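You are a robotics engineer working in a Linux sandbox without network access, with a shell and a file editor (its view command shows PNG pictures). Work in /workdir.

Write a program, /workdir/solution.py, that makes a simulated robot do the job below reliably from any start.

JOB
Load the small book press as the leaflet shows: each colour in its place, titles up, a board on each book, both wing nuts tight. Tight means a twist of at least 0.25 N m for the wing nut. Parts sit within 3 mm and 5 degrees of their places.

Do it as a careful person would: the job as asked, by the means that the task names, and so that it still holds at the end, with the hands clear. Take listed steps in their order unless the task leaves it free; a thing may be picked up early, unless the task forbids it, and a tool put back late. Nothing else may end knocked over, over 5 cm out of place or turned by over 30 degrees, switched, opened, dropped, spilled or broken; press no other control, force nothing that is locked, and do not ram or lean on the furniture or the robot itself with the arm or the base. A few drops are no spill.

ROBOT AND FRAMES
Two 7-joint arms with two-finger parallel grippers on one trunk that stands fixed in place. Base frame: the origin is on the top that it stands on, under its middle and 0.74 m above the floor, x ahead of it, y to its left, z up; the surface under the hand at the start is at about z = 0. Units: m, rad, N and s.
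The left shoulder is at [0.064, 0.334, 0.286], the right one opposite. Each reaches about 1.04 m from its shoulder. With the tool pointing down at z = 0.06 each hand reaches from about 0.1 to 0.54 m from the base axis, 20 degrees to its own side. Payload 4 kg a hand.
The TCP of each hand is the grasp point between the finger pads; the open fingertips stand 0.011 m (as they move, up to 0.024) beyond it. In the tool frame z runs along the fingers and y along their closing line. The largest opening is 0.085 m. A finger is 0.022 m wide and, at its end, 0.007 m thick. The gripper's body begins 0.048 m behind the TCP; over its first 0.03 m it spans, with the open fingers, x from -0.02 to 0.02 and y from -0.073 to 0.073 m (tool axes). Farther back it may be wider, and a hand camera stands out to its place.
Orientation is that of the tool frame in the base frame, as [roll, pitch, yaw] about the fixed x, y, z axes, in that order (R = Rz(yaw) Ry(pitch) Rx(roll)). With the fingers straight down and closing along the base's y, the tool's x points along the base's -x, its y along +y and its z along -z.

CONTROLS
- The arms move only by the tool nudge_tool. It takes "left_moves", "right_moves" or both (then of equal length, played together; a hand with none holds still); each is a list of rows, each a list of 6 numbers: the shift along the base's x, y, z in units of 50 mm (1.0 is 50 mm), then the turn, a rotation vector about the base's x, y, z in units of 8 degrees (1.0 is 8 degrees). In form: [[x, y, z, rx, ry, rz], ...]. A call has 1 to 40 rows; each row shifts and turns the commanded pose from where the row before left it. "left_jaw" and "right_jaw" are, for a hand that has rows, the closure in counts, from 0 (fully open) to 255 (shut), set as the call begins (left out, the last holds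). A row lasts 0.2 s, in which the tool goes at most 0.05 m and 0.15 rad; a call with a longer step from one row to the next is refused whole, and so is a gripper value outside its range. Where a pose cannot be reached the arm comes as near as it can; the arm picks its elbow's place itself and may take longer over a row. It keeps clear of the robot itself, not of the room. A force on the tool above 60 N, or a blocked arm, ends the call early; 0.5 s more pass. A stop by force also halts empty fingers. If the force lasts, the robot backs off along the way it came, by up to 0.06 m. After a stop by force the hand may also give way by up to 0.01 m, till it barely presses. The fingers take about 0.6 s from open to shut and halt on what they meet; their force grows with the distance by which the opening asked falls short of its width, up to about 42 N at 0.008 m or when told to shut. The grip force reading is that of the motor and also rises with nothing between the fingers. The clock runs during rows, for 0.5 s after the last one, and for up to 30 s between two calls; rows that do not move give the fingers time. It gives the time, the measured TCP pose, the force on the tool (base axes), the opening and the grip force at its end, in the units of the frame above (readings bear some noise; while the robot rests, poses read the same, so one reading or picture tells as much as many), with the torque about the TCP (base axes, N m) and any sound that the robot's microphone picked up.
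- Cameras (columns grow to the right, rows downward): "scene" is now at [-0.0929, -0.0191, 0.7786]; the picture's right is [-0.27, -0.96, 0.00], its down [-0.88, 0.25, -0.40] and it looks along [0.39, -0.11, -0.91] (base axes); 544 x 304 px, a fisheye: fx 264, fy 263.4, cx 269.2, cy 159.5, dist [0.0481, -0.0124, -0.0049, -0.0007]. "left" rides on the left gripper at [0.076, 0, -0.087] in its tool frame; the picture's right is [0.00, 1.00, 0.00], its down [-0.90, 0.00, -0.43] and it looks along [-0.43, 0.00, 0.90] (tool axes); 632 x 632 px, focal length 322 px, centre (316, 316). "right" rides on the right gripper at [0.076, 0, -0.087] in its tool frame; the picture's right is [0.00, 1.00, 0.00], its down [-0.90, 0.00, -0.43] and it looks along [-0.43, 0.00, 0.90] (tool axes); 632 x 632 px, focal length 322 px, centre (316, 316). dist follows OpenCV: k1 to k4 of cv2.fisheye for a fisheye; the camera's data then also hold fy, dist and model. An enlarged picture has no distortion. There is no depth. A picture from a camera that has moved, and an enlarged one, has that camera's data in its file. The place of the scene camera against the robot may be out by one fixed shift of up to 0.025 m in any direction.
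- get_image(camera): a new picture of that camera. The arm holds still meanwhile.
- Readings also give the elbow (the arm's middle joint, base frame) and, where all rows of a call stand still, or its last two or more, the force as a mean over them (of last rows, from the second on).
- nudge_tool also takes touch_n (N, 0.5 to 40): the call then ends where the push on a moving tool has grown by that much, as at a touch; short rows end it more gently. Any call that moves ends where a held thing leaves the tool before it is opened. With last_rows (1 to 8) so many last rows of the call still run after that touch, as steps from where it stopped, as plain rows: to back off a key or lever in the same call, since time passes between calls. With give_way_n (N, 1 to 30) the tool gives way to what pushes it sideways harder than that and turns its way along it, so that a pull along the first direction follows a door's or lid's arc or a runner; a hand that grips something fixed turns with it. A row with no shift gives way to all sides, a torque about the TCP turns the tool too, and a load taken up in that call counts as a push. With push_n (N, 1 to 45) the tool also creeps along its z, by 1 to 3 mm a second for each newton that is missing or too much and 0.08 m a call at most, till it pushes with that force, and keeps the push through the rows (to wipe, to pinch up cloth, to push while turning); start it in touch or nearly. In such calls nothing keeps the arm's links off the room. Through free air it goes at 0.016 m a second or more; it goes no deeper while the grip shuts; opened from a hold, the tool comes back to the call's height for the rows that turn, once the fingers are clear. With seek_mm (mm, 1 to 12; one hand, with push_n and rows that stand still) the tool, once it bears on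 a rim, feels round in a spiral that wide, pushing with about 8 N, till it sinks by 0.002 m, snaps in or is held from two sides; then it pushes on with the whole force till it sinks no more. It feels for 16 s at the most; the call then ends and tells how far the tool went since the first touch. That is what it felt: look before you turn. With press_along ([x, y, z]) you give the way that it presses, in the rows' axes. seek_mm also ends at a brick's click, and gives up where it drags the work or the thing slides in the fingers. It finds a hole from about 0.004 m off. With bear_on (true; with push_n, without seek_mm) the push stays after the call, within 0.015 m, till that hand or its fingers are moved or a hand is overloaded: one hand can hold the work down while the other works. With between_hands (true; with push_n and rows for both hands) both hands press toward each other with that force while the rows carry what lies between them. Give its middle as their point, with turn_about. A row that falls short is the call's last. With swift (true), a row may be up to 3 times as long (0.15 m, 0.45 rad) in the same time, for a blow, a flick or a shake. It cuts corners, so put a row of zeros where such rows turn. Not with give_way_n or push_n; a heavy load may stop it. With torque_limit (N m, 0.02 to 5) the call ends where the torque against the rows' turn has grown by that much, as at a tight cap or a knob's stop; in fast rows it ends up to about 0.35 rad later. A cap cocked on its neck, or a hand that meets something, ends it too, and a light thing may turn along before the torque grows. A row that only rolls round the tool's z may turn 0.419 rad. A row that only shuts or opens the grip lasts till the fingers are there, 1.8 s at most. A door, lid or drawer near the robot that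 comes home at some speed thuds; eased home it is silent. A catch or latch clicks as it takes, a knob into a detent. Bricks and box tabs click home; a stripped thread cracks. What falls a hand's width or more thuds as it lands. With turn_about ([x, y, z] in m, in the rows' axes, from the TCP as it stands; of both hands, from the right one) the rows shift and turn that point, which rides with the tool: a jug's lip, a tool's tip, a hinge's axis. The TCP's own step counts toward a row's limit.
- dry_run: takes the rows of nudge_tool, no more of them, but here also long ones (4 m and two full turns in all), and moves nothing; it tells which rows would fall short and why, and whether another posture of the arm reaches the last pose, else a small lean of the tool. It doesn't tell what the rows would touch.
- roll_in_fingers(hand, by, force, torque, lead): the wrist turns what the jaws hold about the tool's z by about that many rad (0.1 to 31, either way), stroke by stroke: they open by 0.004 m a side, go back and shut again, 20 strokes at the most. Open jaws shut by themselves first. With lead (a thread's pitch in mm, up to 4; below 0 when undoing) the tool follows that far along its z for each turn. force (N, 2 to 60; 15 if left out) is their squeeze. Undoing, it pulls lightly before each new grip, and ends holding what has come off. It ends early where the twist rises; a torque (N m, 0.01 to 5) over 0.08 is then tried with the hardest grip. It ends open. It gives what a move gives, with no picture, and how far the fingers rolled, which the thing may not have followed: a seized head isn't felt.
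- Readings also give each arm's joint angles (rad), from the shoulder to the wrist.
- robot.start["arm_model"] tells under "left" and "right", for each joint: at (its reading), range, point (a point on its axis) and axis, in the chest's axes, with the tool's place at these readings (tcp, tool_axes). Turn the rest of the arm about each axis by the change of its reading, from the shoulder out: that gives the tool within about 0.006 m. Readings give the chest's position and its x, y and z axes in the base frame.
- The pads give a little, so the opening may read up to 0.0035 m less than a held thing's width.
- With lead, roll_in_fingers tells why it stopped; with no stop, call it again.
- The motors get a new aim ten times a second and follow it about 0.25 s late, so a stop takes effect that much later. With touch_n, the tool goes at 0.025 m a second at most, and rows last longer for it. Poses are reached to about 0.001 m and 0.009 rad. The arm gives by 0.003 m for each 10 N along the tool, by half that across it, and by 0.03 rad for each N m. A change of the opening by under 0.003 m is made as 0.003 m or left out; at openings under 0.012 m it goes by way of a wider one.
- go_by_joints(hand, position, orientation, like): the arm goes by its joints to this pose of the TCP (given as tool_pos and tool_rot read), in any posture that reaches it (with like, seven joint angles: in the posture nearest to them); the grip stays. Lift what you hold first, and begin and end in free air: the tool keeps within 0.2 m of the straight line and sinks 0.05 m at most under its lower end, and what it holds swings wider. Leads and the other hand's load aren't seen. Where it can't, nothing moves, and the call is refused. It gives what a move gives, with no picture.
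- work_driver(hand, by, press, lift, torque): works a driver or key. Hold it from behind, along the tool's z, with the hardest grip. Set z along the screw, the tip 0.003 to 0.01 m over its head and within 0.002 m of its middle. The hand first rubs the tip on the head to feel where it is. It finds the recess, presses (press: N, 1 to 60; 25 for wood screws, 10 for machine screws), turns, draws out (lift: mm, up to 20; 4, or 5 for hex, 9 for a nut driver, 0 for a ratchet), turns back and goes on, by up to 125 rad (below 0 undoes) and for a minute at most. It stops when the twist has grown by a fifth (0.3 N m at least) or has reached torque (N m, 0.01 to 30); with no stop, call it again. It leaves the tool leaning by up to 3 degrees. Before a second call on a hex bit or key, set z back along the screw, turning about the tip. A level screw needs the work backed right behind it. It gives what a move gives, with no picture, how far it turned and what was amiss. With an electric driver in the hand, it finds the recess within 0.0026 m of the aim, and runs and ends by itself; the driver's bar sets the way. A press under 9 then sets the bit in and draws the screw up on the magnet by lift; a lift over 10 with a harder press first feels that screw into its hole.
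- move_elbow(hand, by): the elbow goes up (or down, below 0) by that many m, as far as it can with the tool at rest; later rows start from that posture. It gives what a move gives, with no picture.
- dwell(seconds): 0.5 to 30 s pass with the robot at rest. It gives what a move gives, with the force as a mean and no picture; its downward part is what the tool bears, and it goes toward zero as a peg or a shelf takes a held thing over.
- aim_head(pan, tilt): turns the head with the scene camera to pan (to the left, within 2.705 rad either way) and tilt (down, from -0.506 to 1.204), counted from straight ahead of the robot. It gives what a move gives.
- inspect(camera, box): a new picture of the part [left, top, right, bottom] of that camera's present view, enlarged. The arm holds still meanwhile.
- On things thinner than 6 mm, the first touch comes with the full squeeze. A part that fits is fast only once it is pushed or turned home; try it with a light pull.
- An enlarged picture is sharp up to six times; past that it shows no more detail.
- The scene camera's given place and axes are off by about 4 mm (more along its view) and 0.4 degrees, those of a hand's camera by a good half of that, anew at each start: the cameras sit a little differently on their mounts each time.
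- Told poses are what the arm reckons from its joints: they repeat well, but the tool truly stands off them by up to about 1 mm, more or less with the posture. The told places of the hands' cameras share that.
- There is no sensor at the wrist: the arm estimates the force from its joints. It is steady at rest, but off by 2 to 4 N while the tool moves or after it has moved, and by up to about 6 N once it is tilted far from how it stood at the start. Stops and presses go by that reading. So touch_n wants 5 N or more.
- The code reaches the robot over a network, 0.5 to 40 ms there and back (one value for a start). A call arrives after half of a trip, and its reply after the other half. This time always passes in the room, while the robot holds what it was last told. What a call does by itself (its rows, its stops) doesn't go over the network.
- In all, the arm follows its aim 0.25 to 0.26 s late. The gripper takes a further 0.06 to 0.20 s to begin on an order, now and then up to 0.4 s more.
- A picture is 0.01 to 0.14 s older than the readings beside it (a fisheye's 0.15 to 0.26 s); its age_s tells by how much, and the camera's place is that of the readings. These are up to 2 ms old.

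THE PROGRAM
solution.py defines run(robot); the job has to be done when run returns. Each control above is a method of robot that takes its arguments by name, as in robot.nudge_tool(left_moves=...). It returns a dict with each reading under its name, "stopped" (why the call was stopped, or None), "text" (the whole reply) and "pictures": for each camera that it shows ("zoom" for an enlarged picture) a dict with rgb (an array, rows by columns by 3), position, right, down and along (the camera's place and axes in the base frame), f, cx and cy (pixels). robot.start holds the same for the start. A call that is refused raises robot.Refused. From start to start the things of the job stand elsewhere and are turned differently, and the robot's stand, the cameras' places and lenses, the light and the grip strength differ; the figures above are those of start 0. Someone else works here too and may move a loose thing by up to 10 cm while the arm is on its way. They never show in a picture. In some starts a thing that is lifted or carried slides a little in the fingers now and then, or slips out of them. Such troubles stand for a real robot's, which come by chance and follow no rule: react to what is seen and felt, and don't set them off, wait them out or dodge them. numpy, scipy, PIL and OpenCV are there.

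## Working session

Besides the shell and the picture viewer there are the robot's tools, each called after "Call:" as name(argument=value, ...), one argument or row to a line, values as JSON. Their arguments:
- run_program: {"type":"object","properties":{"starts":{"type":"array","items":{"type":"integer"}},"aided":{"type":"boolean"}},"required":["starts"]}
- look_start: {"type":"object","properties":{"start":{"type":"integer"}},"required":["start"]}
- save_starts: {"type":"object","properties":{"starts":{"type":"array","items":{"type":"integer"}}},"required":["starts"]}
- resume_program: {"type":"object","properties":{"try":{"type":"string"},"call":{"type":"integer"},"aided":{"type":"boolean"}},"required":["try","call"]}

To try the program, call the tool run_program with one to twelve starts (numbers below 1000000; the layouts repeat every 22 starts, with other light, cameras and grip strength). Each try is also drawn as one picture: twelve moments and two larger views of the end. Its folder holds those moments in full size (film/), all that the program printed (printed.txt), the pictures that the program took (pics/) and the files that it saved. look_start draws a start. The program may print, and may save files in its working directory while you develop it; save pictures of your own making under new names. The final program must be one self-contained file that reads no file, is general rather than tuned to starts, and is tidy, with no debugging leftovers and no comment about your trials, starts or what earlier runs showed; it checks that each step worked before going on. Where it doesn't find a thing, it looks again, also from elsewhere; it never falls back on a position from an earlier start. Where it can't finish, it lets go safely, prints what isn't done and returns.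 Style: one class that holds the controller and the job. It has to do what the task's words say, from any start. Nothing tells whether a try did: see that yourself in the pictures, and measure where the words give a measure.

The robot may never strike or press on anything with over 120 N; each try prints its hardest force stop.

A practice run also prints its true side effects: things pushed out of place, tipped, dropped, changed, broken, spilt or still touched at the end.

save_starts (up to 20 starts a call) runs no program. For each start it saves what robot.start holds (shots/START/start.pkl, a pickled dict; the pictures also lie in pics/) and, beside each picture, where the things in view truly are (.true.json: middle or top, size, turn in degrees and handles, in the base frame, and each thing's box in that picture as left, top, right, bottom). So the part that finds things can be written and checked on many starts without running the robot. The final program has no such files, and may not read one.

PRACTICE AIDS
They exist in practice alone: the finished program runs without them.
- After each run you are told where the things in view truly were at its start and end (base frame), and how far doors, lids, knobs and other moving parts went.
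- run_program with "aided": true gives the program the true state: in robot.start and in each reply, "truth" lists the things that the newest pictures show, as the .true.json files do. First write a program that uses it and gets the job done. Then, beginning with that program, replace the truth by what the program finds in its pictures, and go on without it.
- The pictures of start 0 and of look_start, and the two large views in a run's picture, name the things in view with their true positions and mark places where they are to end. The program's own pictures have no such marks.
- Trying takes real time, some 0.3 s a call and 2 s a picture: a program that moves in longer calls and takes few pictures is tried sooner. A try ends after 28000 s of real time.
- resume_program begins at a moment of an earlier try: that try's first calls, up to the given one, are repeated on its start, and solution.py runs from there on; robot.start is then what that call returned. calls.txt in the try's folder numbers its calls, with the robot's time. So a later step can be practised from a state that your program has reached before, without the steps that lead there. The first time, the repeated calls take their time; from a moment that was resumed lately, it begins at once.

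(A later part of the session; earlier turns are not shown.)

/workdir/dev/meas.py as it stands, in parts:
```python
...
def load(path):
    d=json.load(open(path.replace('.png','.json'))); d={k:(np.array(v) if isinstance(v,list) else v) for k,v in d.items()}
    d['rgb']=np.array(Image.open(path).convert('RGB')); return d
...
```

View /workdir/dev/m.png

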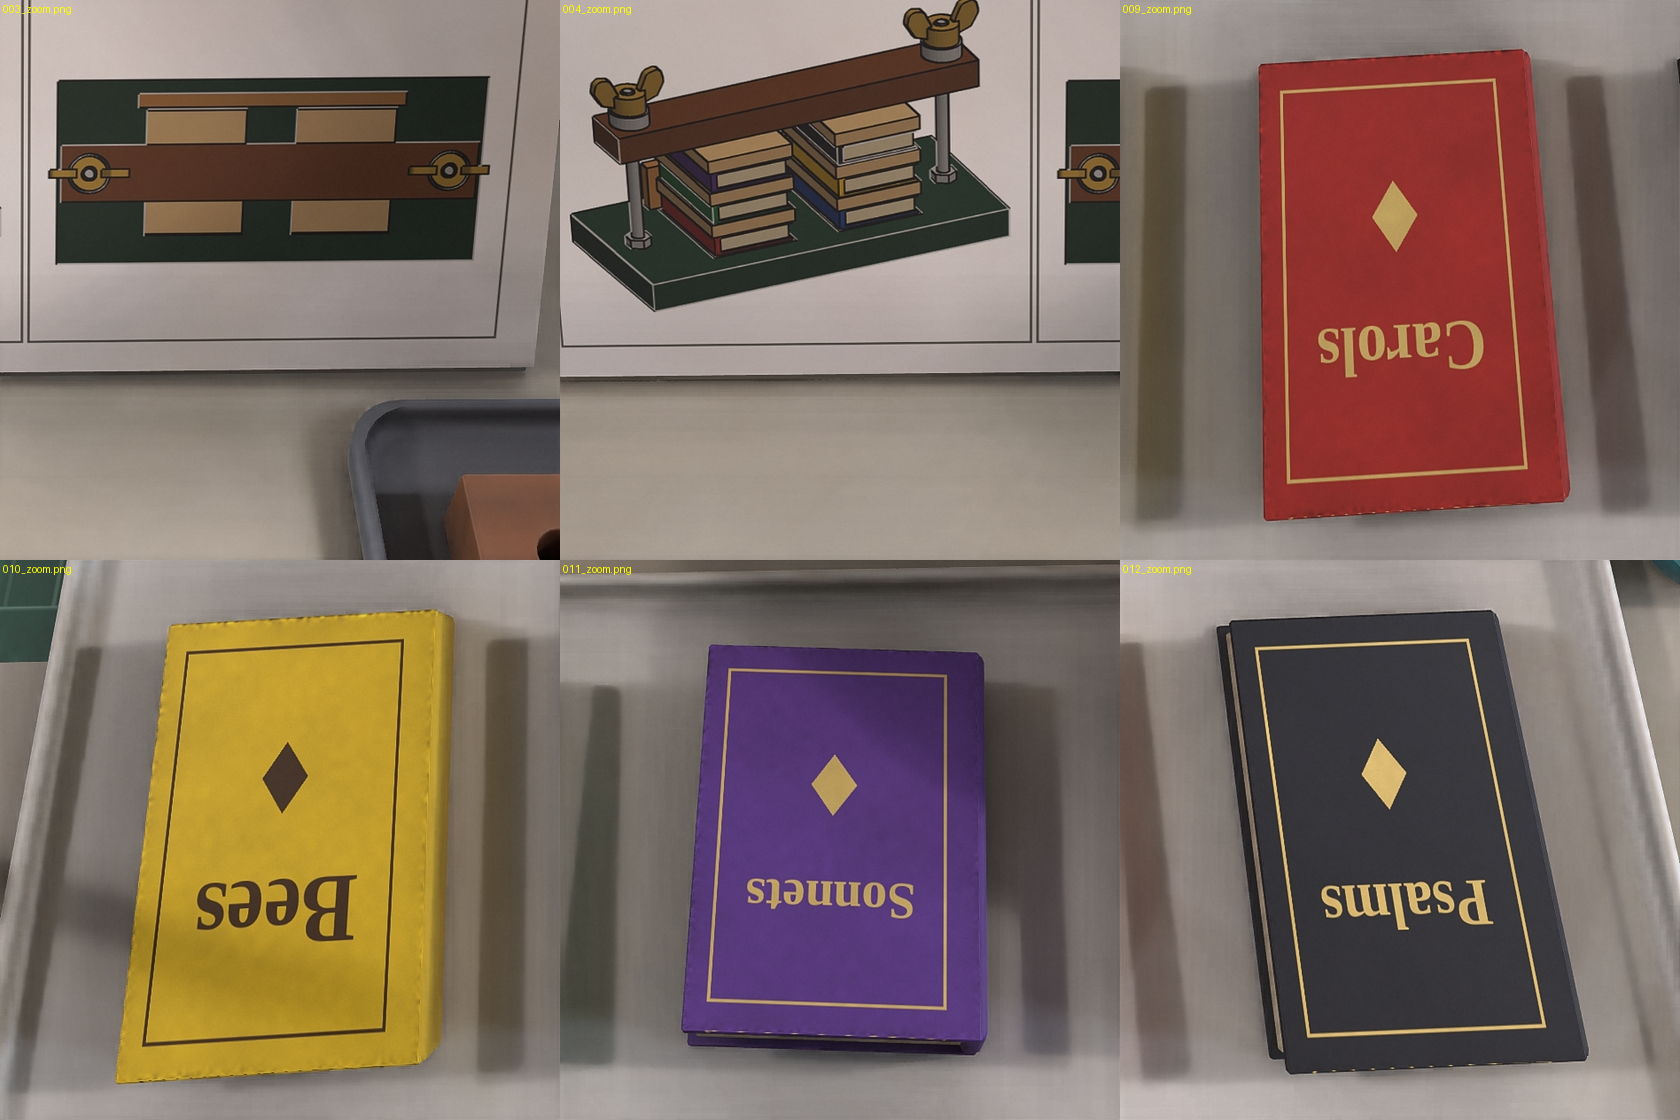

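```bash
cd /workdir; mkdir -p src; cat > src/a_geom.py <<'EOF'
"""Loads the small book press: books, boards, beam, collars and wing nuts."""
from types import SimpleNamespace

import cv2
import numpy as np
from scipy.spatial.transform import Rotation

MM = 0.001
DEG = np.pi / 180


def frame(x=0.0, y=0.0, z=0.0, yaw=0.0):
    """A level pose as a 4 x 4 matrix."""
    c, s = np.cos(yaw), np.sin(yaw)
    return np.array([[c, -s, 0, x], [s, c, 0, y], [0, 0, 1, z], [0, 0, 0, 1.0]])


def screw(shift, turn):
    """The pose made of a shift and a rotation vector."""
    pose = frame(*shift)
    pose[:3, :3] = Rotation.from_rotvec(turn).as_matrix()
    return pose


def rotvec(pose):
    return Rotation.from_matrix(pose[:3, :3]).as_rotvec()


def carry(pose, points):
    """Points of a pose's own frame, in the frame that the pose is given in."""
    return np.asarray(points, float) @ pose[:3, :3].T + pose[:3, 3]


def yaw_of(pose):
    return np.arctan2(pose[1, 0], pose[0, 0])


def wrap(angle, period=2 * np.pi):
    return (angle + period / 2) % period - period / 2


def raised(pose, dz):
    return frame(z=dz) @ pose


inv = np.linalg.inv
DOWN = np.diag([1.0, -1.0, -1.0, 1.0])
EOF
cat > dev/collect.py <<'EOF'
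import pickle
class D:
    def __init__(s,robot):
        s.robot=robot; s.state=robot.start; s.log=[]
        s.mount={}
        for h in('left','right'):
            s.mount[h]=inv(s.tool(h))@s.told(robot.start['pictures'][h])
    def told(s,p):
        T=frame(*p['position']); T[:3,:3]=Rotation.from_matrix(np.array([p['right'],p['down'],p['along']]).T).as_matrix(); return T
    def tool(s,h):
        T=frame(*s.state[h+'_tool_pos']); T[:3,:3]=Rotation.from_euler('xyz',s.state[h+'_tool_rot']).as_matrix(); return T
    def az(s,h,T): return np.arctan2(T[1,3]-(0.33 if h=='left' else -0.33),T[0,3]-0.06)
    def go(s,h,T,jaw=None):
        A=s.tool(h); j7=s.state[h+'_joint angles'][6]*(1 if h=='left' else -1)
        j7*= 1
        cur=-j7+s.az(h,A)
        want=wrap(yaw_of(T)-s.az(h,T))+s.az(h,T)
        turn=wrap(yaw_of(T)-yaw_of(A)); turn+=2*np.pi*np.round((want-cur-turn)/2/np.pi)
        rest=rotvec(T@inv(frame(yaw=turn)@A))
        d=T[:3,3]-A[:3,3]
        n=int(max(1,np.ceil(np.linalg.norm(d)/0.04),np.ceil(abs(turn)/0.14)))
        rows=[];prev=A
        for k in range(1,n+1):
            P=screw([0,0,0],rest*k/n)@frame(yaw=turn*k/n)@A; P[:3,3]=A[:3,3]+d*k/n
            rows.append([float(x) for x in np.r_[(P[:3,3]-prev[:3,3])/0.05,rotvec(P@inv(prev))/(8*DEG)]]); prev=P
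        rows.append([0]*6)
        for k in range(0,len(rows),40):
            a={h+'_moves':rows[k:k+40]}
            if jaw is not None: a[h+'_jaw']=jaw
            s.state=s.robot.nudge_tool(**a)
        E=s.tool(h); e=np.linalg.norm(E[:3,3]-T[:3,3])
        s.log.append(('move',h,T,E,s.state[h+'_joint angles'],s.state['stopped']))
        if e>0.004 or s.state['stopped']: print('off',h,round(e,4),s.state['stopped'])
    def pic(s,h,tag,pt=None,half=None):
        if pt is None: r=s.robot.get_image(camera=h); p=r['pictures'][h]
        else:
            q=carry(inv(s.tool(h)@s.mount[h]),pt); u=316+322*q[0]/q[2]; v=316+322*q[1]/q[2]; r=int(min(316,max(53,322*half/q[2])))
            u=int(np.clip(u,r,632-r)); v=int(np.clip(v,r,632-r))
            r=s.robot.inspect(camera=h,box=[u-r,v-r,u+r,v+r]); p=r['pictures']['zoom']
        s.log.append(('pic',h,tag,p,s.mount[h],r.get('truth')))
def run(robot):
    d=D(robot); th=robot.start['truth']; th=th['things'] if isinstance(th,dict) else th
    def get(n): return [frame(t['centre'][0],t['centre'][1],0,t['yaw']*DEG) for t in th if t['name']==n]
    press=get('small book press')[0]
    for h,y in(('left',0.25),('right',-0.25)):
        d.go(h,frame(0.33,y,0.31,yaw_of(d.tool(h)))@DOWN)
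        d.go(h,frame(0.33,y,0.31,0)@DOWN); d.pic(h,'survey')
    px,py=press[:2,3]
    for h,sg in(('left',1),('right',-1)):
        o='right' if h=='left' else 'left'
        d.go(o,frame(0.33,py-sg*0.36,0.27,0)@DOWN)
        az=d.az(h,press)
        for k,(a,z) in enumerate(((-2.1,0.18),(-0.7,0.18),(0.7,0.18),(2.1,0.18),(0,0.3))):
            if k==0: d.go(h,frame(px,py,0.25,az-1)@DOWN)
            d.go(h,frame(px,py,z,az+a)@DOWN); d.pic(h,'cal',[px,py,0.016],0.095)
        d.go(h,frame(px,py,0.2,az)@DOWN); d.pic(h,'press')
        if h=='left':
            d.go(h,frame(0.33,py+0.3,0.2,0)@DOWN)
            b=get('miniature book')
            for i in (0,3):
                d.go(h,frame(b[i][0,3]-0.025,b[i][1,3],0.09,0)@DOWN); d.pic(h,'book',carry(b[i],[0,0,0.018]),0.06)
            c=get('steel collar')
            p=carry(c[1],[0,0,0.013]); d.go(h,frame(p[0]-0.03,p[1],0.08,0)@DOWN); d.pic(h,'collar',p,0.03); d.pic(h,'small')
            p=carry(c[1],[0.06,0,0.016]); d.go(h,frame(p[0]-0.03,p[1],0.08,0)@DOWN); d.pic(h,'nut',p,0.035)
            d.go(h,frame(0.33,py+0.3,0.2,0)@DOWN)
        else:
            d.go(h,frame(0.33,py-0.3,0.2,0)@DOWN)
            b=get('pressing board')
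            for i in (0,4):
                d.go(h,frame(b[i][0,3]-0.025,b[i][1,3],0.09,0)@DOWN); d.pic(h,'board',carry(b[i],[0,0,0.013]),0.06)
            b=get('press beam')[0]
            d.go(h,frame(b[0,3]-0.03,b[1,3],0.11,0)@DOWN); d.pic(h,'beam')
            r=robot.dry_run(right_moves=[[0,0,1,0,0,0],[0,0,0,0,0,20],[12,0,0,0,0,0]]); print({k:v for k,v in r.items() if k!='truth'})
    pickle.dump(d.log,open('data.pkl','wb'))
EOF
cat src/a_geom.py dev/collect.py > solution.py
```

```text
(no output)
```

Call:
run_program(
  starts=[3,7],
  aided=true,
)

```text
start 3: the program ran to its end; ended at 79 s after 54 calls; force stops 0; side effects: none; picture: runs/007_start3/film.png
truly, at the start (base frame, m): small book press middle [0.352, 0.204, 0.066], turned -38.0 degrees; miniature book middle [0.37, 0.47, 0.011], turned -88.0 degrees; pressing board middle [0.259, -0.026, 0.009], turned -91.0 degrees; miniature book middle [0.272, 0.552, 0.011], turned -93.0 degrees; pressing board middle [0.26, -0.108, 0.009], turned -88.0 degrees; miniature book middle [0.272, 0.388, 0.011], turned -89.0 degrees; pressing board middle [0.262, -0.19, 0.009], turned -86.0 degrees; miniature book middle [0.37, 0.388, 0.011], turned -88.0 degrees; pressing board middle [0.357, -0.024, 0.009], turned -91.0 degrees; miniature book middle [0.272, 0.47, 0.011], turned -93.0 degrees; pressing board middle [0.358, -0.106, 0.009], turned -88.0 degrees; miniature book middle [0.37, 0.552, 0.011], turned -89.0 degrees; pressing board middle [0.36, -0.188, 0.009], turned -86.0 degrees; press beam middle [0.441, -0.104, 0.013], turned -89.0 degrees; steel collar middle [0.45, 0.495, 0.009], turned -90.0 degrees; steel collar middle [0.45, 0.445, 0.009], turned -90.0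 degrees
truly, at the end (base frame, m): small book press middle [0.352, 0.204, 0.066], turned -38.0 degrees; miniature book middle [0.37, 0.47, 0.011], turned -88.0 degrees; pressing board middle [0.259, -0.026, 0.009], turned -91.0 degrees; miniature book middle [0.272, 0.552, 0.011], turned -93.0 degrees; pressing board middle [0.26, -0.108, 0.009], turned -88.0 degrees; miniature book middle [0.272, 0.388, 0.011], turned -89.0 degrees; pressing board middle [0.262, -0.19, 0.009], turned -86.0 degrees; miniature book middle [0.37, 0.388, 0.011], turned -88.0 degrees; pressing board middle [0.357, -0.024, 0.009], turned -91.0 degrees; miniature book middle [0.272, 0.47, 0.011], turned -93.0 degrees; pressing board middle [0.358, -0.106, 0.009], turned -88.0 degrees; miniature book middle [0.37, 0.552, 0.011], turned -89.0 degrees; pressing board middle [0.36, -0.188, 0.009], turned -86.0 degrees; press beam middle [0.441, -0.104, 0.013], turned -89.0 degrees; steel collar middle [0.45, 0.495, 0.009], turned -90.0 degrees; steel collar middle [0.45, 0.445, 0.009], turned -90.0 degrees
{'stopped': None, 'text': 'right hand would fall short: row 3 (row 3: joint 4 at its end (1 is at the shoulder); short by 0.276 m and 0.0 rad; no clear posture reaches the last pose from here)', 'right hand would fall short': 'row 3 (row 3: joint 4 at its end (1 is at the shoulder); short by 0.276 m and 0.0 rad; no clear posture reaches the last pose from here)', 'pictures': {}}

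start 7: the program ran to its end; ended at 81 s after 54 calls; force stops 0; side effects: none; picture: runs/007_start7/film.png
truly, at the start (base frame, m): small book press middle [0.377, -0.128, 0.066], turned -83.0 degrees; miniature book middle [0.381, 0.148, 0.011], turned 92.0 degrees; pressing board middle [0.272, -0.328, 0.009], turned -92.0 degrees; miniature book middle [0.26, 0.232, 0.011], turned -91.0 degrees; pressing board middle [0.272, -0.41, 0.009], turned -89.0 degrees; miniature book middle [0.266, 0.068, 0.011], turned -87.0 degrees; pressing board middle [0.272, -0.492, 0.009], turned -87.0 degrees; miniature book middle [0.364, 0.072, 0.011], turned -86.0 degrees; pressing board middle [0.37, -0.328, 0.009], turned -92.0 degrees; miniature book middle [0.263, 0.15, 0.011], turned -91.0 degrees; pressing board middle [0.37, -0.41, 0.009], turned -89.0 degrees; miniature book middle [0.357, 0.236, 0.011], turned -87.0 degrees; pressing board middle [0.37, -0.492, 0.009], turned -87.0 degrees; press beam middle [0.453, -0.41, 0.013], turned -90.0 degrees; steel collar middle [0.44, 0.182, 0.009], turned -88.0 degrees; steel collar middle [0.442, 0.132, 0.009], turned -88.0 degrees
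truly, at the end (base frame, m): small book press middle [0.377, -0.128, 0.066], turned -83.0 degrees; miniature book middle [0.381, 0.148, 0.011], turned 92.0 degrees; pressing board middle [0.272, -0.328, 0.009], turned -92.0 degrees; miniature book middle [0.26, 0.232, 0.011], turned -91.0 degrees; pressing board middle [0.272, -0.41, 0.009], turned -89.0 degrees; miniature book middle [0.266, 0.068, 0.011], turned -87.0 degrees; pressing board middle [0.272, -0.492, 0.009], turned -87.0 degrees; miniature book middle [0.364, 0.072, 0.011], turned -86.0 degrees; pressing board middle [0.37, -0.328, 0.009], turned -92.0 degrees; miniature book middle [0.263, 0.15, 0.011], turned -91.0 degrees; pressing board middle [0.37, -0.41, 0.009], turned -89.0 degrees; miniature book middle [0.357, 0.236, 0.011], turned -87.0 degrees; pressing board middle [0.37, -0.492, 0.009], turned -87.0 degrees; press beam middle [0.453, -0.41, 0.013], turned -90.0 degrees; steel collar middle [0.44, 0.182, 0.009], turned -88.0 degrees; steel collar middle [0.442, 0.132, 0.009], turned -88.0 degrees
off right 0.0267 None
{'stopped': None, 'text': 'right hand would fall short: row 3 (row 3: joint 4 at its end (1 is at the shoulder); short by 0.256 m and 0.0 rad; no clear posture reaches the last pose from here)', 'right hand would fall short': 'row 3 (row 3: joint 4 at its end (1 is at the shoulder); short by 0.256 m and 0.0 rad; no clear posture reaches the last pose from here)', 'pictures': {}}
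```

```bash
cd /workdir; ls runs/007_start7; python3 - <<'EOF'
import pickle,numpy as np
from PIL import Image, ImageDraw
np.set_printoptions(precision=3,suppress=True,linewidth=150)
L=pickle.load(open('runs/007_start7/data.pkl','rb'))
for e in L:
    if e[0]=='move':
        _,h,T,E,j,s=e
        az=np.arctan2(T[1,3]-(0.33 if h=='left' else -0.33),T[0,3]-0.06); yaw=np.arctan2(T[1,0],T[0,0])
        print(h[0],T[:3,3],'rel %.2f'%((yaw-az+np.pi)%(2*np.pi)-np.pi),j,(E[:3,3]-T[:3,3])*1000 if np.linalg.norm(E[:3,3]-T[:3,3])>0.003 else '')
ims=[]
for r in('runs/007_start3','runs/007_start7'):
    L=pickle.load(open(r+'/data.pkl','rb'))
    ims+=[e[3]['rgb'] for e in L if e[0]=='pic' and e[2] in('survey',)]
L=[e for e in L if e[0]=='pic']
ims+=[L[i][3]['rgb'] for i in (2,4,8,10,12,19,21,23) if i<len(L)]
W=Image.new('RGB',(420*4,420*3))
for k,i in enumerate(ims): W.paste(Image.fromarray(i).resize((420,420),Image.LANCZOS),((k%4)*420,(k//4)*420))
W.save('dev/m.png')
EOF
```

```text
calls.txt
data.pkl
film
film.png
pics
printed.txt
solution.py
l [0.33 0.25 0.31] rel -2.86 [0.382, -0.054, 0.093, 1.901, 0.007, 1.292, 2.854] 
l [0.33 0.25 0.31] rel 0.29 [0.253, -0.047, -0.031, 1.897, 0.002, 1.292, -0.284] 
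r [ 0.33 -0.25  0.31] rel 2.85 [0.23, -0.054, -0.056, 1.899, -0.002, 1.295, 2.855] 
r [ 0.33 -0.25  0.31] rel -0.29 [0.112, -0.044, -0.161, 1.897, -0.009, 1.29, -0.269] 
r [ 0.33  -0.488  0.27 ] rel 0.53 [-0.265, 0.051, 0.286, 1.937, -0.016, 1.15, 0.552] 
l [ 0.377 -0.128  0.25 ] rel -1.00 [0.745, 0.679, -0.443, 1.129, 0.276, 1.391, 0.817] 
l [ 0.377 -0.128  0.18 ] rel -2.10 [0.623, 0.791, -0.679, 1.26, 0.485, 1.251, 1.758] 
l [ 0.377 -0.128  0.18 ] rel -0.70 [0.782, 0.721, -0.344, 1.264, 0.237, 1.201, 0.536] 
l [ 0.377 -0.128  0.18 ] rel 0.70 [0.963, 0.693, 0.0, 1.269, 0.0, 1.187, -0.698] 
l [ 0.377 -0.128  0.18 ] rel 2.10 [1.148, 0.693, 0.342, 1.297, -0.23, 1.185, -1.934] 
l [ 0.377 -0.128  0.3  ] rel 0.00 [0.89, 0.62, -0.152, 1.019, 0.089, 1.504, -0.054] 
l [ 0.377 -0.128  0.2  ] rel 0.00 [0.897, 0.675, -0.122, 1.243, 0.082, 1.23, -0.054] 
l [0.33  0.172 0.2  ] rel 0.53 [0.637, 0.152, 0.126, 2.079, -0.024, 0.913, -0.499] 
l [0.356 0.148 0.09 ] rel 0.55 [0.62, 0.445, 0.094, 2.136, -0.077, 0.569, -0.471] 
l [0.339 0.072 0.09 ] rel 0.75 [0.831, 0.49, 0.106, 2.042, -0.072, 0.607, -0.679] 
l [0.412 0.132 0.08 ] rel 0.51 [0.583, 0.55, 0.106, 1.969, -0.096, 0.63, -0.415] 
l [0.414 0.072 0.08 ] rel 0.63 [0.705, 0.604, 0.112, 1.854, -0.098, 0.691, -0.531] 
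l [0.33  0.172 0.2  ] rel 0.53 [0.649, 0.148, 0.143, 2.079, -0.03, 0.915, -0.494] 
l [0.33  0.232 0.27 ] rel 0.35 [0.548, -0.007, 0.208, 1.993, -0.002, 1.154, -0.335] 
r [ 0.377 -0.128  0.25 ] rel -1.00 [0.405, 0.236, -0.201, 1.789, 0.054, 1.126, -1.051] 
r [ 0.377 -0.128  0.18 ] rel -2.10 [0.571, 0.311, 0.01, 1.936, -0.003, 0.892, -2.093] 
r [ 0.377 -0.128  0.18 ] rel -0.70 [0.346, 0.333, -0.283, 1.923, 0.117, 0.901, -0.817] 
r [ 0.377 -0.128  0.18 ] rel 0.70 [0.11, 0.38, -0.599, 1.916, 0.267, 0.92, 0.424] 
r [ 0.377 -0.128  0.18 ] rel 2.10 [-0.133, 0.504, -0.984, 1.908, 0.503, 1.002, 1.59] 
r [ 0.377 -0.128  0.3  ] rel 0.00 [0.115, 0.22, -0.553, 1.67, 0.119, 1.285, -0.126] 
r [ 0.377 -0.128  0.2  ] rel 0.00 [0.162, 0.337, -0.52, 1.88, 0.195, 0.981, -0.202] 
r [ 0.33  -0.428  0.2  ] rel 0.35 [-0.483, 0.106, -0.145, 2.135, 0.019, 0.906, 0.328] 
r [ 0.247 -0.328  0.09 ] rel -0.01 [-0.536, 0.201, -0.531, 2.529, 0.239, 0.449, -0.201] [ 13.4 -15.9  16.7]
r [ 0.345 -0.41   0.09 ] rel 0.27 [-0.609, 0.408, -0.421, 2.283, 0.342, 0.508, -0.082] 
r [ 0.423 -0.41   0.11 ] rel 0.22 [-0.532, 0.48, -0.428, 2.03, 0.307, 0.695, -0.089] 
```

View /workdir/dev/m.png

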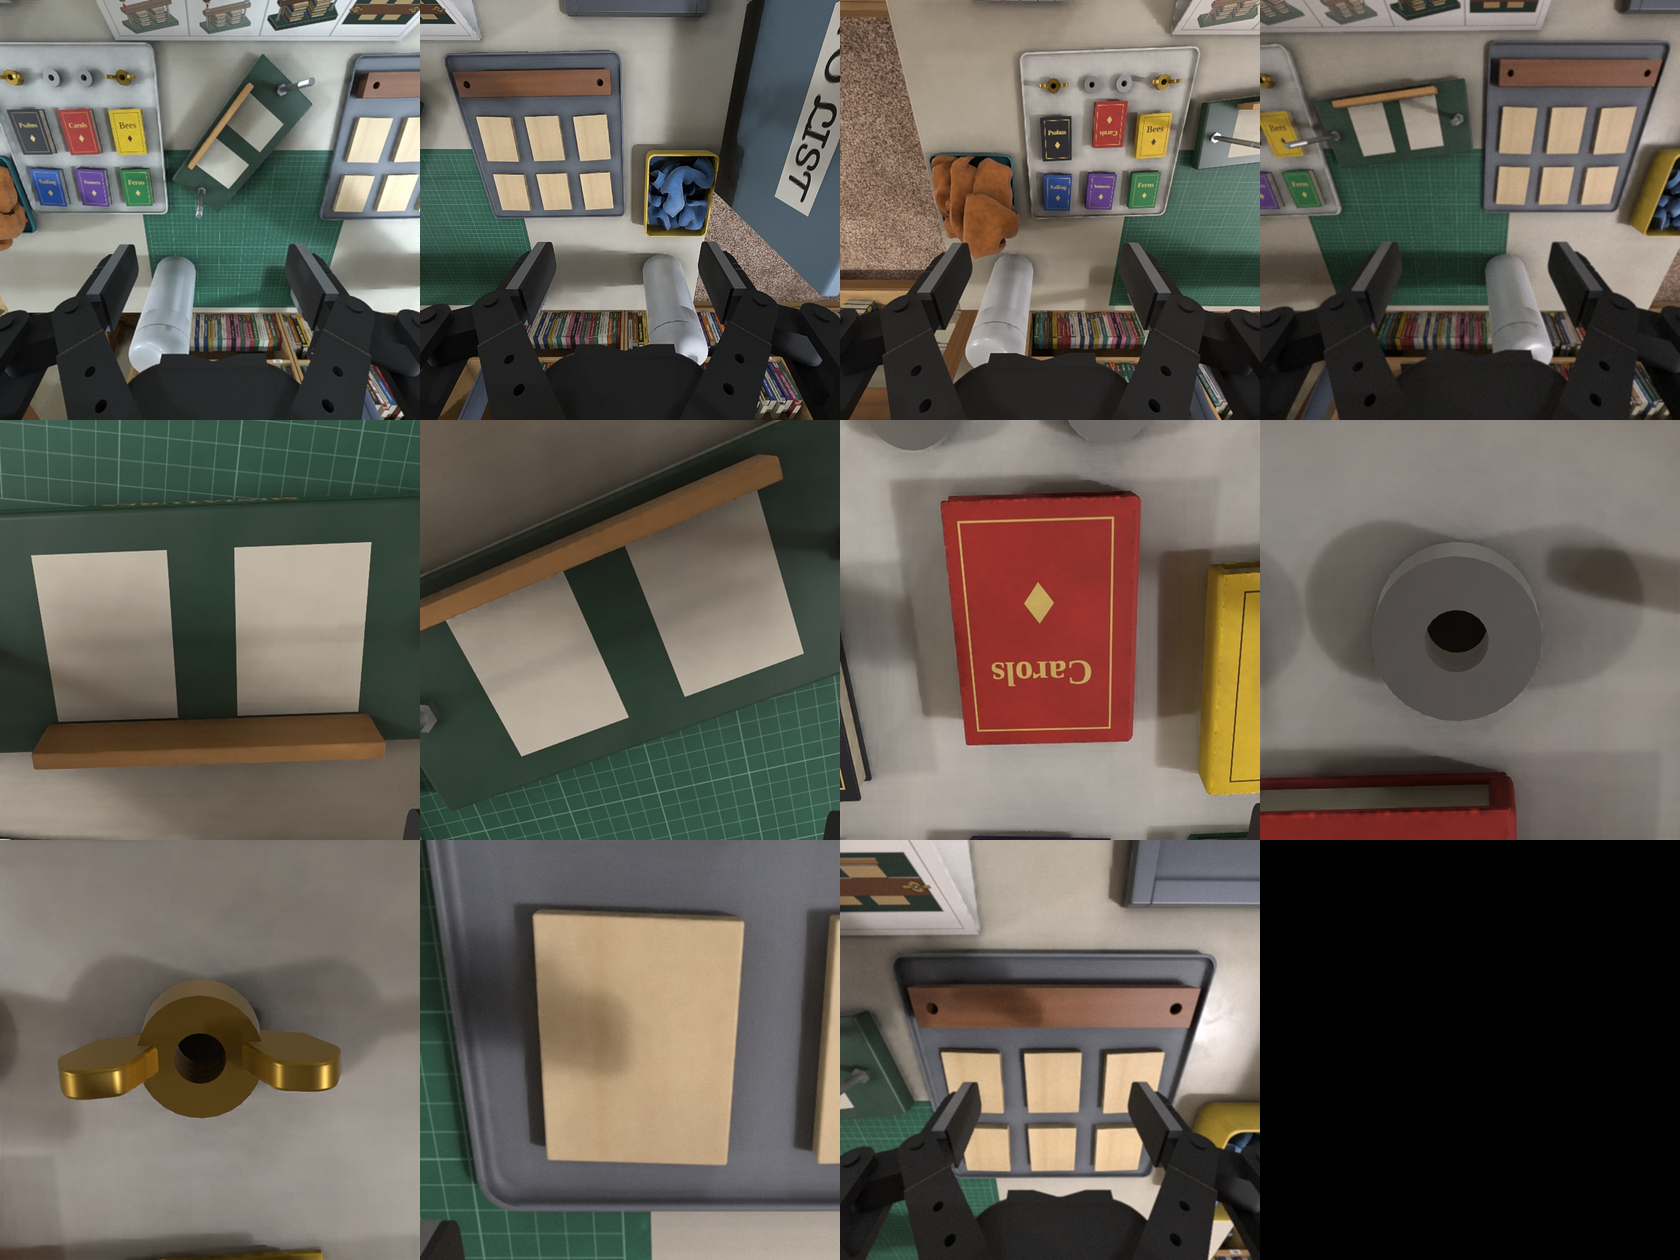

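```bash
cd /workdir; cat > src/c_fit.py <<'EOF'


# ---------------------------------------------------------------- fitting a model to pictures
# A model is an array with a row for each point on an edge: place (3), direction (3), kind and
# the number of its stroke. Outlines run anticlockwise, so that the inside is on their left.

STEP, LIGHT, DARK, LINE = range(4)  # any change; inside lighter; inside darker; a thin line


def stroke(a, b, kind=STEP, pitch=1.5 * MM):
    a, b = np.asarray(a, float), np.asarray(b, float)
    length = np.linalg.norm(b - a)
    n = max(3, int(length / pitch))
    points = a + np.linspace(0.06, 0.94, n)[:, None] * (b - a)
    return np.c_[points, np.tile((b - a) / length, (n, 1)), np.full(n, kind)]


def corners(half_x, half_y, z, x=0.0, y=0.0):
    return np.array([[x - half_x, y - half_y, z], [x + half_x, y - half_y, z],
                     [x + half_x, y + half_y, z], [x - half_x, y + half_y, z]])


def outline(points, kind=STEP, pitch=1.5 * MM):
    return [stroke(a, b, kind, pitch) for a, b in zip(points, np.roll(points, -1, 0))]


def arc(radius, z, kind=STEP, x=0.0, start=0.0, span=2 * np.pi, n=48):
    a = start + (np.arange(n) + 0.5) * span / n
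    return np.c_[x + radius * np.cos(a), radius * np.sin(a), np.full(n, z),
                 -np.sin(a), np.cos(a), np.zeros(n), np.full(n, kind)]


def join(strokes):
    return np.vstack([np.c_[s, np.full(len(s), k)] for k, s in enumerate(strokes)])


def pixels(view, points):
    """Where points of the camera's frame lie in the picture."""
    return view.centre + view.f * points[..., :2] / np.maximum(points[..., 2:], 1e-3)


def sample(image, uv):
    uv = uv.astype(np.float32)
    return cv2.remap(image, uv[..., 0], uv[..., 1], cv2.INTER_LINEAR, borderMode=cv2.BORDER_REPLICATE)


def in_sight(view, uv, margin=2):
    size = np.array(view.image.shape[1::-1])
    inside = np.all((uv >= margin) & (uv < size - 1 - margin), -1)
    at = np.clip(np.rint(uv).astype(int), 0, size - 1)
    return inside & view.clear[at[..., 1], at[..., 0]]


def find_edges(view, pose, model, reach):
    """Looks across each of the model's edges, as far as reach, for its like in the picture."""
    to_camera = inv(view.camera) @ pose
    rows = model(inv(to_camera)[:3, 3])
    points = carry(to_camera, rows[:, :3])
    uv = pixels(view, points)
    along = pixels(view, points + 1e-4 * rows[:, 3:6] @ to_camera[:3, :3].T) - uv
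    along /= np.linalg.norm(along, axis=1, keepdims=True) + 1e-12
    seen = in_sight(view, uv)
    rows, uv, along, depth = rows[seen], uv[seen], along[seen], points[seen, 2]
    if len(rows) < 8:
        return None
    across = np.c_[-along[:, 1], along[:, 0]]
    scale = view.f / np.median(depth)
    span = max(2.5, reach * scale)
    step = max(0.5, span / 16)
    blur = float(np.round(max(0.8, step), 1))
    if blur not in view.blurred:
        view.blurred[blur] = cv2.GaussianBlur(view.image, (0, 0), blur)
    lag = max(1, int(round(1.0 / step)))
    wide = max(lag, int(round(max(1.5, 0.6 * MM * scale) / step)))
    n = int(np.ceil(span / step))
    offsets = np.arange(-n - wide, n + wide + 1) * step
    line = uv[:, None] + offsets[None, :, None] * across[:, None]
    side = max(1.0, min(0.4 * MM * scale, 2.0)) * along[:, None]
    profile = sum(sample(view.blurred[blur], line + k * side) for k in (-1, 0, 1)) / 3

    def shifted(k):
        return profile[:, wide + k:wide + k + 2 * n + 1]

    change = (shifted(-lag) - shifted(lag)) / (shifted(0).mean(-1, keepdims=True).mean(1, keepdims=True) + 20)
    bump = (2 * shifted(0) - shifted(-wide) - shifted(wide)).mean(-1) / (shifted(0).mean((1, 2))[:, None] + 20)
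    kind = rows[:, 6:7]
    response = np.select([kind == STEP, kind == LIGHT, kind == DARK],
                         [np.sqrt((change ** 2).mean(-1)), change.mean(-1), -change.mean(-1)],
                         bump * np.sign(bump[:, n // 2:n + n // 2 + 1].max(1).mean()
                                        + bump[:, n // 2:n + n // 2 + 1].min(1).mean()))
    response = np.maximum(response, 0)
    pooled = response.copy()
    for number in np.unique(rows[:, 7]):
        own = rows[:, 7] == number
        pooled[own] = cv2.blur(np.sqrt(response[own]), (1, 5), borderType=cv2.BORDER_REPLICATE) ** 2
    peaks = (pooled[:, 1:-1] >= pooled[:, :-2]) & (pooled[:, 1:-1] > pooled[:, 2:])
    near = np.exp(-1.5 * (np.arange(1 - n, n) / n) ** 2)
    best = np.argmax(np.sqrt(pooled[:, 1:-1]) * peaks * near, 1) + 1
    each = np.arange(len(rows))
    left, top, right = (pooled[each, best + k] for k in (-1, 0, 1))
    fine = np.clip(0.5 * (left - right) / np.minimum(left - 2 * top + right, -1e-9), -0.5, 0.5)
    found = peaks.any(1) & (top > 0.018)
    return SimpleNamespace(points=rows[:, :3], stroke=rows[:, 7], across=across, scale=scale,
                           weight=found * np.minimum(1, top / 0.06),
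                           at=uv + ((best - n + fine) * step)[:, None] * across)


def misses(view, pose, edges):
    """How far (m) the model's edges lie from those found, and how that changes with the model's
    pose and with the camera's, each moved in its own frame."""
    to_camera = inv(view.camera) @ pose
    points = carry(to_camera, edges.points)
    miss = np.sum((pixels(view, points) - edges.at) * edges.across, 1) / edges.scale
    slope = np.c_[edges.across, -np.sum(edges.across * points[:, :2], 1) / points[:, 2]]
    slope *= view.f / points[:, 2:] / edges.scale
    own = slope @ to_camera[:3, :3]
    return miss, np.c_[own, np.cross(edges.points, own)], -np.c_[slope, np.cross(points, slope)]


def fit(views, pose, model, freedom, reach=4 * MM, mount_freedom=None):
    """Moves a model onto its edges in the pictures. Freedom is how far the pose may be wrong, in
    its own frame. With mount_freedom the camera's place on the hand is put right as well."""
    first, mend = pose, np.eye(4)
    told = [view.camera for view in views]
    spread = np.r_[freedom, np.full(6, 1e-9) if mount_freedom is None else mount_freedom]
    grain = max(0.12 * MM, 0.45 * np.linalg.norm(told[0][:3, 3] - pose[:3, 3]) / views[0].f)
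    support = 0.0
    reaches = [r for r in reach * 0.6 ** np.arange(8) if r > 0.7 * MM] + [0.7 * MM] * 2
    for reach in reaches:
        found = [(view, edges) for view in views if (edges := find_edges(view, pose, model, reach))]
        if not found:
            return SimpleNamespace(pose=pose, support=0.0, mend=mend, doubt=spread[:6])
        weight = np.concatenate([edges.weight for _, edges in found])
        for soft in np.maximum(grain, reach * np.array([0.5, 0.3, 0.2, 0.15])):
            miss, by_pose, by_mount = (np.concatenate(x) for x in zip(*(misses(v, pose, e) for v, e in found)))
            trust = weight / (1 + (miss / soft) ** 2) ** 2 / (5 * soft) ** 2
            slope = np.c_[by_pose, by_mount]
            gone = np.concatenate([np.r_[d[:3, 3], rotvec(d)] for d in (inv(first) @ pose, mend)])
            stiffness = slope.T @ (slope * trust[:, None]) + np.diag(spread ** -2.0)
            change = -np.linalg.solve(stiffness, slope.T @ (trust * miss) + gone / spread ** 2)
            pose, mend = pose @ screw(change[:3], change[3:6]), mend @ screw(change[6:9], change[9:])
            for view, camera in zip(views, told):
                view.camera = camera @ mend
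        support = np.mean((weight > 0) * (np.abs(miss) < 2.5 * grain))
    return SimpleNamespace(pose=pose, support=support, mend=mend,
                           doubt=np.sqrt(np.diag(inv(stiffness)))[:6])
EOF
cat > dev/off.py <<'EOF'
import sys,pickle,json,os
from PIL import Image, ImageDraw
src=''.join(open('/workdir/src/'+f).read() for f in sorted(os.listdir('/workdir/src')) if f[0] in 'abcd' and f.endswith('.py'))
exec(compile(src,'src','exec'))
np.set_printoptions(precision=2,suppress=True,linewidth=170)
def mkview(p,mend=np.eye(4)):
    T=frame(*p['position']); T[:3,:3]=Rotation.from_matrix(np.array([p['right'],p['down'],p['along']]).T).as_matrix()
    return SimpleNamespace(image=p['rgb'].astype(np.float32),camera=T@mend,f=p['f'],centre=np.array([p['cx'],p['cy']])-0.5,clear=np.ones(p['rgb'].shape[:2],bool),blurred={})
def loadpic(path):
    d=json.load(open(path.replace('.png','.json'))); d['rgb']=np.array(Image.open(path).convert('RGB')); return d
def draw(view,pose,model,reach=0.7*MM,k=1):
    im=np.clip(view.image,0,255).astype(np.uint8).copy()
    im[~view.clear]=im[~view.clear]//2+np.array([60,0,0],np.uint8)
    if k!=1: im=cv2.resize(im,None,fx=k,fy=k,interpolation=cv2.INTER_CUBIC)
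    e=find_edges(view,pose,model,reach)
    if e is None: return im
    m=misses(view,pose,e)[0]; uv=pixels(view,carry(inv(view.camera)@pose,e.points))
    for p,mm,w in zip(uv,m,e.weight):
        cv2.circle(im,tuple(np.rint((p+0.5)*k-0.5).astype(int)),1,(0,255,0) if w>0 and abs(mm)<0.3*MM else (255,0,255),-1)
    return im
def sheet(ims,cols,size,out='/workdir/dev/m.png',labels=None):
    W=Image.new('RGB',(size*cols,size*((len(ims)+cols-1)//cols)))
    for k,i in enumerate(ims):
        i=Image.fromarray(i); i=i.resize((size,int(size*i.height/i.width)),Image.LANCZOS)
        if labels: ImageDraw.Draw(i).text((3,3),str(labels[k]),fill=(255,255,0))
        W.paste(i,((k%cols)*size,(k//cols)*size))
    W.save(out)
def show(T): return 'xyz %s rot %s'%(T[:3,3]*1000,Rotation.from_matrix(T[:3,:3]).as_euler('xyz',degrees=True))
def bystroke(view,pose,model,reach=1*MM):
    e=find_edges(view,pose,model,reach); m=misses(view,pose,e)[0]
    return {int(s):round(float(np.median(m[e.stroke==s]))*1000,2) for s in np.unique(e.stroke)}
EOF
cat > dev/t1.py <<'EOF'
from off import *
Z=0.016
def patches(eye):
    s=[]
    for x in(-0.043,0.043):
        o=outline(corners(0.029,0.039,Z,x),LIGHT); 
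        s+=[o[0],o[1],o[3]]+([o[2]] if eye[1]<0.03 else [])
    return join(s)
for run,P in(('007_start3',frame(0.352,0.204,0,-38*DEG)),('007_start7',frame(0.377,-0.128,0,-83*DEG))):
    L=[e for e in pickle.load(open(f'/workdir/runs/{run}/data.pkl','rb')) if e[0]=='pic']
    for h in('left','right'):
        for sub in ([0,1,2,3,4],[0,1,2,3]):
            V=[mkview(e[3]) for e in L if e[1]==h and e[2]=='cal']; V=[V[i] for i in sub]
            r=fit(V,P,patches,[.01,.01,.001,.002,.002,.1],6*MM,mount_freedom=[.002]*3+[.003]*3)
            print(run,h,show(r.pose),'| mend',show(r.mend),'sup %.2f'%r.support)
        for v in V:
            q=fit([v],r.pose,patches,[.01,.01,.01,.1,.1,.1],1*MM)
            print('    ',show(inv(r.pose)@q.pose),'%.2f'%q.support,bystroke(v,q.pose,patches))
EOF
cd dev; time python3 t1.py
```

```text
007_start3 left xyz [352.62 204.23   0.03] rot [  0.05   0.04 -37.36] | mend xyz [-0.94 -2.98 -1.31] rot [-0.   -0.03 -0.  ] sup 0.87
007_start3 left xyz [352.61 204.25  -0.01] rot [  0.04   0.01 -37.37] | mend xyz [-1.22 -2.42 -1.26] rot [0.12 0.03 0.02] sup 1.00
     xyz [0.05 0.17 0.15] rot [0.58 0.36 0.09] 0.94 {0: 0.01, 1: 0.37, 2: -0.0, 3: 0.02, 4: -0.03, 5: 0.04, 6: 0.1, 7: -0.06}
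     xyz [ 0.09 -0.04  0.42] rot [ 0.17 -0.32 -0.03] 0.86 {0: -0.06, 1: 0.03, 2: 0.03, 3: -0.09, 4: 0.02, 5: 0.0, 6: 0.43, 7: 0.03}
     xyz [-0.12 -0.26 -0.57] rot [ 0.18  0.49 -0.15] 0.89 {0: 0.02, 1: 0.4, 2: -0.01, 3: -0.02, 4: 0.04, 5: 0.06}
     xyz [-0.04  0.11  0.19] rot [-0.36  0.42 -0.17] 0.82 {0: 0.02, 1: 0.47, 2: -0.01, 3: -0.02, 4: 0.02, 5: 0.03}
007_start3 right xyz [351.47 203.18  -0.88] rot [  0.03   0.03 -37.5 ] | mend xyz [ 1.78 -1.53 -4.47] rot [0.05 0.08 0.02] sup 0.82
007_start3 right xyz [351.47 203.17  -0.88] rot [  0.03   0.03 -37.5 ] | mend xyz [ 1.76 -1.55 -4.45] rot [0.05 0.09 0.02] sup 0.95
     xyz [-0.14 -0.02  0.29] rot [ 0.12 -0.6  -0.04] 0.86 {0: -0.05, 1: 0.08, 2: 0.04, 3: -0.08, 4: 0.03, 5: -0.01, 6: 0.48, 7: 0.04}
     xyz [-0.09 -0.15 -0.33] rot [ 0.21  0.27 -0.1 ] 0.91 {0: 0.01, 1: 0.36, 2: -0.0, 3: -0.01, 4: 0.02, 5: 0.22}
     xyz [-0.09  0.13  0.29] rot [-0.46  0.78 -0.24] 0.82 {0: 0.02, 1: 0.57, 2: -0.01, 3: -0.02, 4: 0.01, 5: 0.03}
     xyz [ 0.12 -0.04  0.15] rot [-0.    0.42  0.04] 0.86 {0: 0.03, 1: 0.49, 2: -0.01, 3: 0.05, 4: -0.04, 5: 0.04, 6: 0.08, 7: -0.09}
007_start7 left xyz [ 377.8  -127.91    0.15] rot [ -0.01  -0.02 -83.11] | mend xyz [ 1.53 -2.17 -0.31] rot [-0.07  0.25  0.09] sup 0.80
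007_start7 left xyz [ 377.77 -127.92    0.14] rot [ -0.01  -0.04 -83.09] | mend xyz [ 2.27 -1.99 -0.23] rot [-0.01  0.1   0.01] sup 0.89
     xyz [ 0.18  0.34 -0.06] rot [ 0.77 -0.21 -0.07] 0.94 {0: -0.03, 1: 0.15, 2: 0.04, 3: -0.05, 4: 0.01, 5: 0.0, 6: 0.35, 7: 0.02}
     xyz [ 0.14 -0.12  0.51] rot [ 0.23 -0.43 -0.04] 0.86 {0: -0.07, 1: 0.04, 2: 0.03, 3: -0.09, 4: 0.02, 5: 0.0, 6: 0.46, 7: 0.03}
     xyz [-0.01 -0.17  0.16] rot [-0.16 -0.42  0.15] 0.84 {0: -0.03, 1: 0.06, 2: 0.03, 3: 0.02, 4: -0.02, 5: 0.47}
     xyz [-0.41  0.17  0.48] rot [-0.17  0.68 -0.14] 0.82 {0: 0.02, 1: 0.5, 2: -0.01, 3: -0.02, 4: 0.02, 5: 0.03}
007_start7 right xyz [ 377.18 -129.08   -0.14] rot [  0.03  -0.02 -82.63] | mend xyz [-1.66 -1.66 -1.46] rot [-0.05 -0.13 -0.04] sup 0.79
007_start7 right xyz [ 377.16 -129.1    -0.19] rot [  0.02  -0.03 -82.63] | mend xyz [-1.69 -1.22 -1.42] rot [ 0.05 -0.13 -0.04] sup 0.90
     xyz [0.12 0.12 0.35] rot [ 0.18 -0.3  -0.02] 1.00 {0: -0.09, 1: -0.01, 2: 0.01, 3: -0.07, 4: -0.0, 5: 0.02, 6: 0.34, 7: -0.0}
     xyz [-0.01 -0.45 -0.22] rot [-0.16  0.05  0.04] 0.99 {0: -0.02, 1: 0.06, 2: 0.02, 3: 0.02, 4: -0.0, 5: 0.3}
     xyz [ 0.66 -0.19 -0.71] rot [ 0.02 -0.43  0.08] 0.97 {0: -0.01, 1: 0.03, 2: 0.03, 3: 0.01, 4: -0.01, 5: 0.35}
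     xyz [-0.02  0.03  0.03] rot [0.36 0.05 0.02] 1.00 {0: 0.01, 1: 0.3, 2: 0.01, 3: 0.01, 4: -0.03, 5: 0.04, 6: 0.03, 7: -0.05}
real	0m1.731s
user	0m1.599s
sys	0m0.198s
```

```bash
cd /workdir/dev; cat > dims.py <<'EOF'
from off import *
from scipy.optimize import least_squares
import off
def fitdims(groups,make,dims,free,reaches=(2,1.2,0.8,0.7),pose_sd=(1,1,1,1,1,1),per_view_sd=None,mount_sd=None):
    """groups: list of dict(views=[...],pose=T). dims in mm."""
    d0=dict(dims); x=np.array([dims[k] for k in free],float)
    for g in groups: g['mend']=np.zeros(6); g['dp']=np.zeros(6); g['told']=[v.camera.copy() for v in g['views']]; g['dv']=np.zeros((len(g['views']),6))
    sc=np.array([1e-3]*3+[1e-3]*3)
    def S(v): return screw(v[:3]*1e-3,v[3:]*1e-3)
    for reach in reaches:
        dd={**d0,**dict(zip(free,x))}
        obs=[]
        for gi,g in enumerate(groups):
            for vi,v in enumerate(g['views']):
                v.camera=g['told'][vi]@S(g['mend'])@S(g['dv'][vi]); P=g['pose']@S(g['dp'])
                eye=carry(inv(P),v.camera[:3,3]); rows=make(dd,eye)
                e=find_edges(v,P,lambda _:rows,reach*MM)
                if e is None: continue
                idx=np.array([np.argmin(((rows[:,:3]-p)**2).sum(1)) for p in e.points])
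                J=[]
                for k in free:
                    for eps in(1e-3,-1e-3):
                        r2=make({**dd,k:dd[k]+eps},eye)
                        if len(r2)==len(rows): break
                    J.append((r2[idx,:3]-rows[idx,:3])/eps)
                obs.append((gi,vi,e,np.array(J)))
        nf=len(free); x0=x.copy()
        def unpack(p):
            i=nf; out=[]
            for g in groups:
                n=len(g['views']); out.append((p[i:i+6],p[i+6:i+12],p[i+12:i+12+6*n].reshape(n,6))); i+=12+6*n
            return out
        def res(p):
            u=unpack(p); R=[]
            for gi,vi,e,J in obs:
                g=groups[gi]; dp,me,dv=u[gi]; v=g['views'][vi]
                pts=e.points+np.tensordot(p[:nf]-x0,J,1)
                q=carry(inv(g['told'][vi]@S(me)@S(dv[vi]))@g['pose']@S(dp),pts)
                m=np.sum((pixels(v,q)-e.at)*e.across,1)/e.scale*1000/ (0.15*reach)
                R.append(np.sign(m)*np.sqrt(np.log1p(m**2))*e.weight)
            for dp,me,dv in u: R+= [dp/np.array(pose_sd),me/np.array(mount_sd if mount_sd else [1e-3]*6),(dv/np.array(per_view_sd if per_view_sd else [1e-3]*6)).ravel()]
            return np.concatenate(R)
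        p=np.concatenate([x]+[np.r_[g['dp'],g['mend'],g['dv'].ravel()] for g in groups])
        s=least_squares(res,p,x_scale='jac',max_nfev=12); x=s.x[:nf]
        for g,(dp,me,dv) in zip(groups,unpack(s.x)):
            g['dp'],g['mend'],g['dv']=dp,me,dv
            for vi,v in enumerate(g['views']): v.camera=g['told'][vi]@S(me)@S(dv[vi])
    for g in groups: g['final']=g['pose']@S(g['dp'])
    return {**d0,**dict(zip(free,np.round(x,2).tolist()))}
EOF
cat > t2.py <<'EOF'
from dims import *
def make(d,eye):
    d=SimpleNamespace(**{k:v*MM for k,v in d.items()}); s=[]
    for x in(-d.cx,d.cx):
        o=outline(corners(d.hx,d.hy,d.z,x),LIGHT,3*MM); 
        s+=[o[0],o[1],o[3]]+([o[2]] if eye[1]<0.03 else [])
    s+=outline(corners(d.fx,d.fy,d.fz,0,d.fc),STEP,3*MM)
    s+=outline(corners(d.bx,d.by,d.z-0.3*MM,0,d.bc),STEP,3*MM)
    for x in(-d.px,d.px):
        r=np.array([x-eye[0],-eye[1],0]); r/=np.linalg.norm(r); n=np.array([-r[1],r[0],0])
        for sg in(-1,1): s.append(stroke(np.array([x,d.py,0.03])+sg*n*d.pr,np.array([x,d.py,0.1])+sg*n*d.pr,STEP,3*MM))
        s.append(arc(3*MM,d.pz,STEP,x,n=16)+np.array([0,d.py,0,0,0,0,0]))
    return join(s)
G=[]
for run,P in(('007_start3',frame(0.352,0.204,0,-37.5*DEG)),('007_start7',frame(0.377,-0.128,0,-83*DEG))):
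    L=[e for e in pickle.load(open(f'/workdir/runs/{run}/data.pkl','rb')) if e[0]=='pic']
    for h in('left','right'):
        V=[mkview(e[3]) for e in L if e[1]==h and e[2] in('cal','press')]
        pat=lambda eye: make(D,eye)[make(D,eye)[:,6]==LIGHT]
        D=dict(cx=43,hx=29,hy=39,z=16,fx=76,fy=4,fz=44,fc=44,bx=120,by=55,bc=0,px=104,py=0,pr=3.9,pz=132)
        r=fit(V,P,pat,[.01,.01,.001,.002,.002,.1],6*MM,mount_freedom=[.002]*3+[.003]*3)
        G.append(dict(views=V,pose=r.pose))
V=[mkview(loadpic(f'/workdir/runs/005_start22/pics/{n}.png')) for n in '005_left 008_left 012_left 015_left 020_left 021_zoom 022_zoom 027_left 028_zoom'.split()]
r=fit(V[:4],frame(0.363,-0.128,0,-91*DEG),pat,[.01,.01,.001,.002,.002,.1],6*MM,mount_freedom=[.002]*3+[.003]*3)
for v in V[4:]: v.camera=v.camera@r.mend
G.append(dict(views=V,pose=r.pose))
d=fitdims(G,make,D,[k for k in D if k not in('z',)],reaches=(4,3,2,1.2,0.8,0.7),pose_sd=(3,3,3,2,2,20),mount_sd=[2,2,2,3,3,3],per_view_sd=[.04,.04,.04,.1,.1,.1])
print(d)
for g in G: print(show(g['final']),g['mend'],np.abs(g['dv']).max(0))
m=lambda eye:make(d,eye)
g=G[-1]; sheet([draw(g['views'][i],g['final'],m) for i in(2,6,8)]+[draw(G[0]['views'][i],G[0]['final'],m) for i in(0,2,5)],3,560)
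EOF
time python3 t2.py
```

```text
{'cx': 41.98, 'hx': 28.12, 'hy': 38.08, 'z': 16, 'fx': 74.83, 'fy': 3.83, 'fz': 45.32, 'fc': 43.1, 'bx': 118.83, 'by': 54.53, 'bc': 0.4, 'px': 102.03, 'py': 0.19, 'pr': 3.86, 'pz': 125.34}
xyz [352.62 204.27   4.54] rot [  0.17   0.05 -37.21] [-0.02  1.04  2.3   0.22  0.83 -2.29] [0.1  0.15 0.18 0.34 0.21 0.14]
xyz [351.45 203.27   4.57] rot [  0.21   0.06 -37.5 ] [-0.92  0.44  1.44 -3.28  3.39  1.05] [0.08 0.07 0.14 0.17 0.17 0.15]
xyz [ 377.7  -127.89    4.03] rot [  0.28   0.07 -82.89] [-0.11  0.03  3.28 -2.3   0.82 -3.33] [0.15 0.25 0.08 0.42 0.24 0.16]
xyz [ 377.19 -129.2     3.9 ] rot [  0.14   0.02 -82.73] [-0.96  1.38  2.98  2.81  3.06  2.88] [0.22 0.22 0.12 0.33 0.26 0.15]
xyz [ 362.96 -127.59    0.34] rot [ -0.     0.06 -91.07] [-0.13 -1.05  6.6   4.38  0.96 -0.95] [0.21 0.09 0.15 0.15 0.32 0.12]
real	1m17.308s
user	1m39.601s
sys	0m1.135s
```

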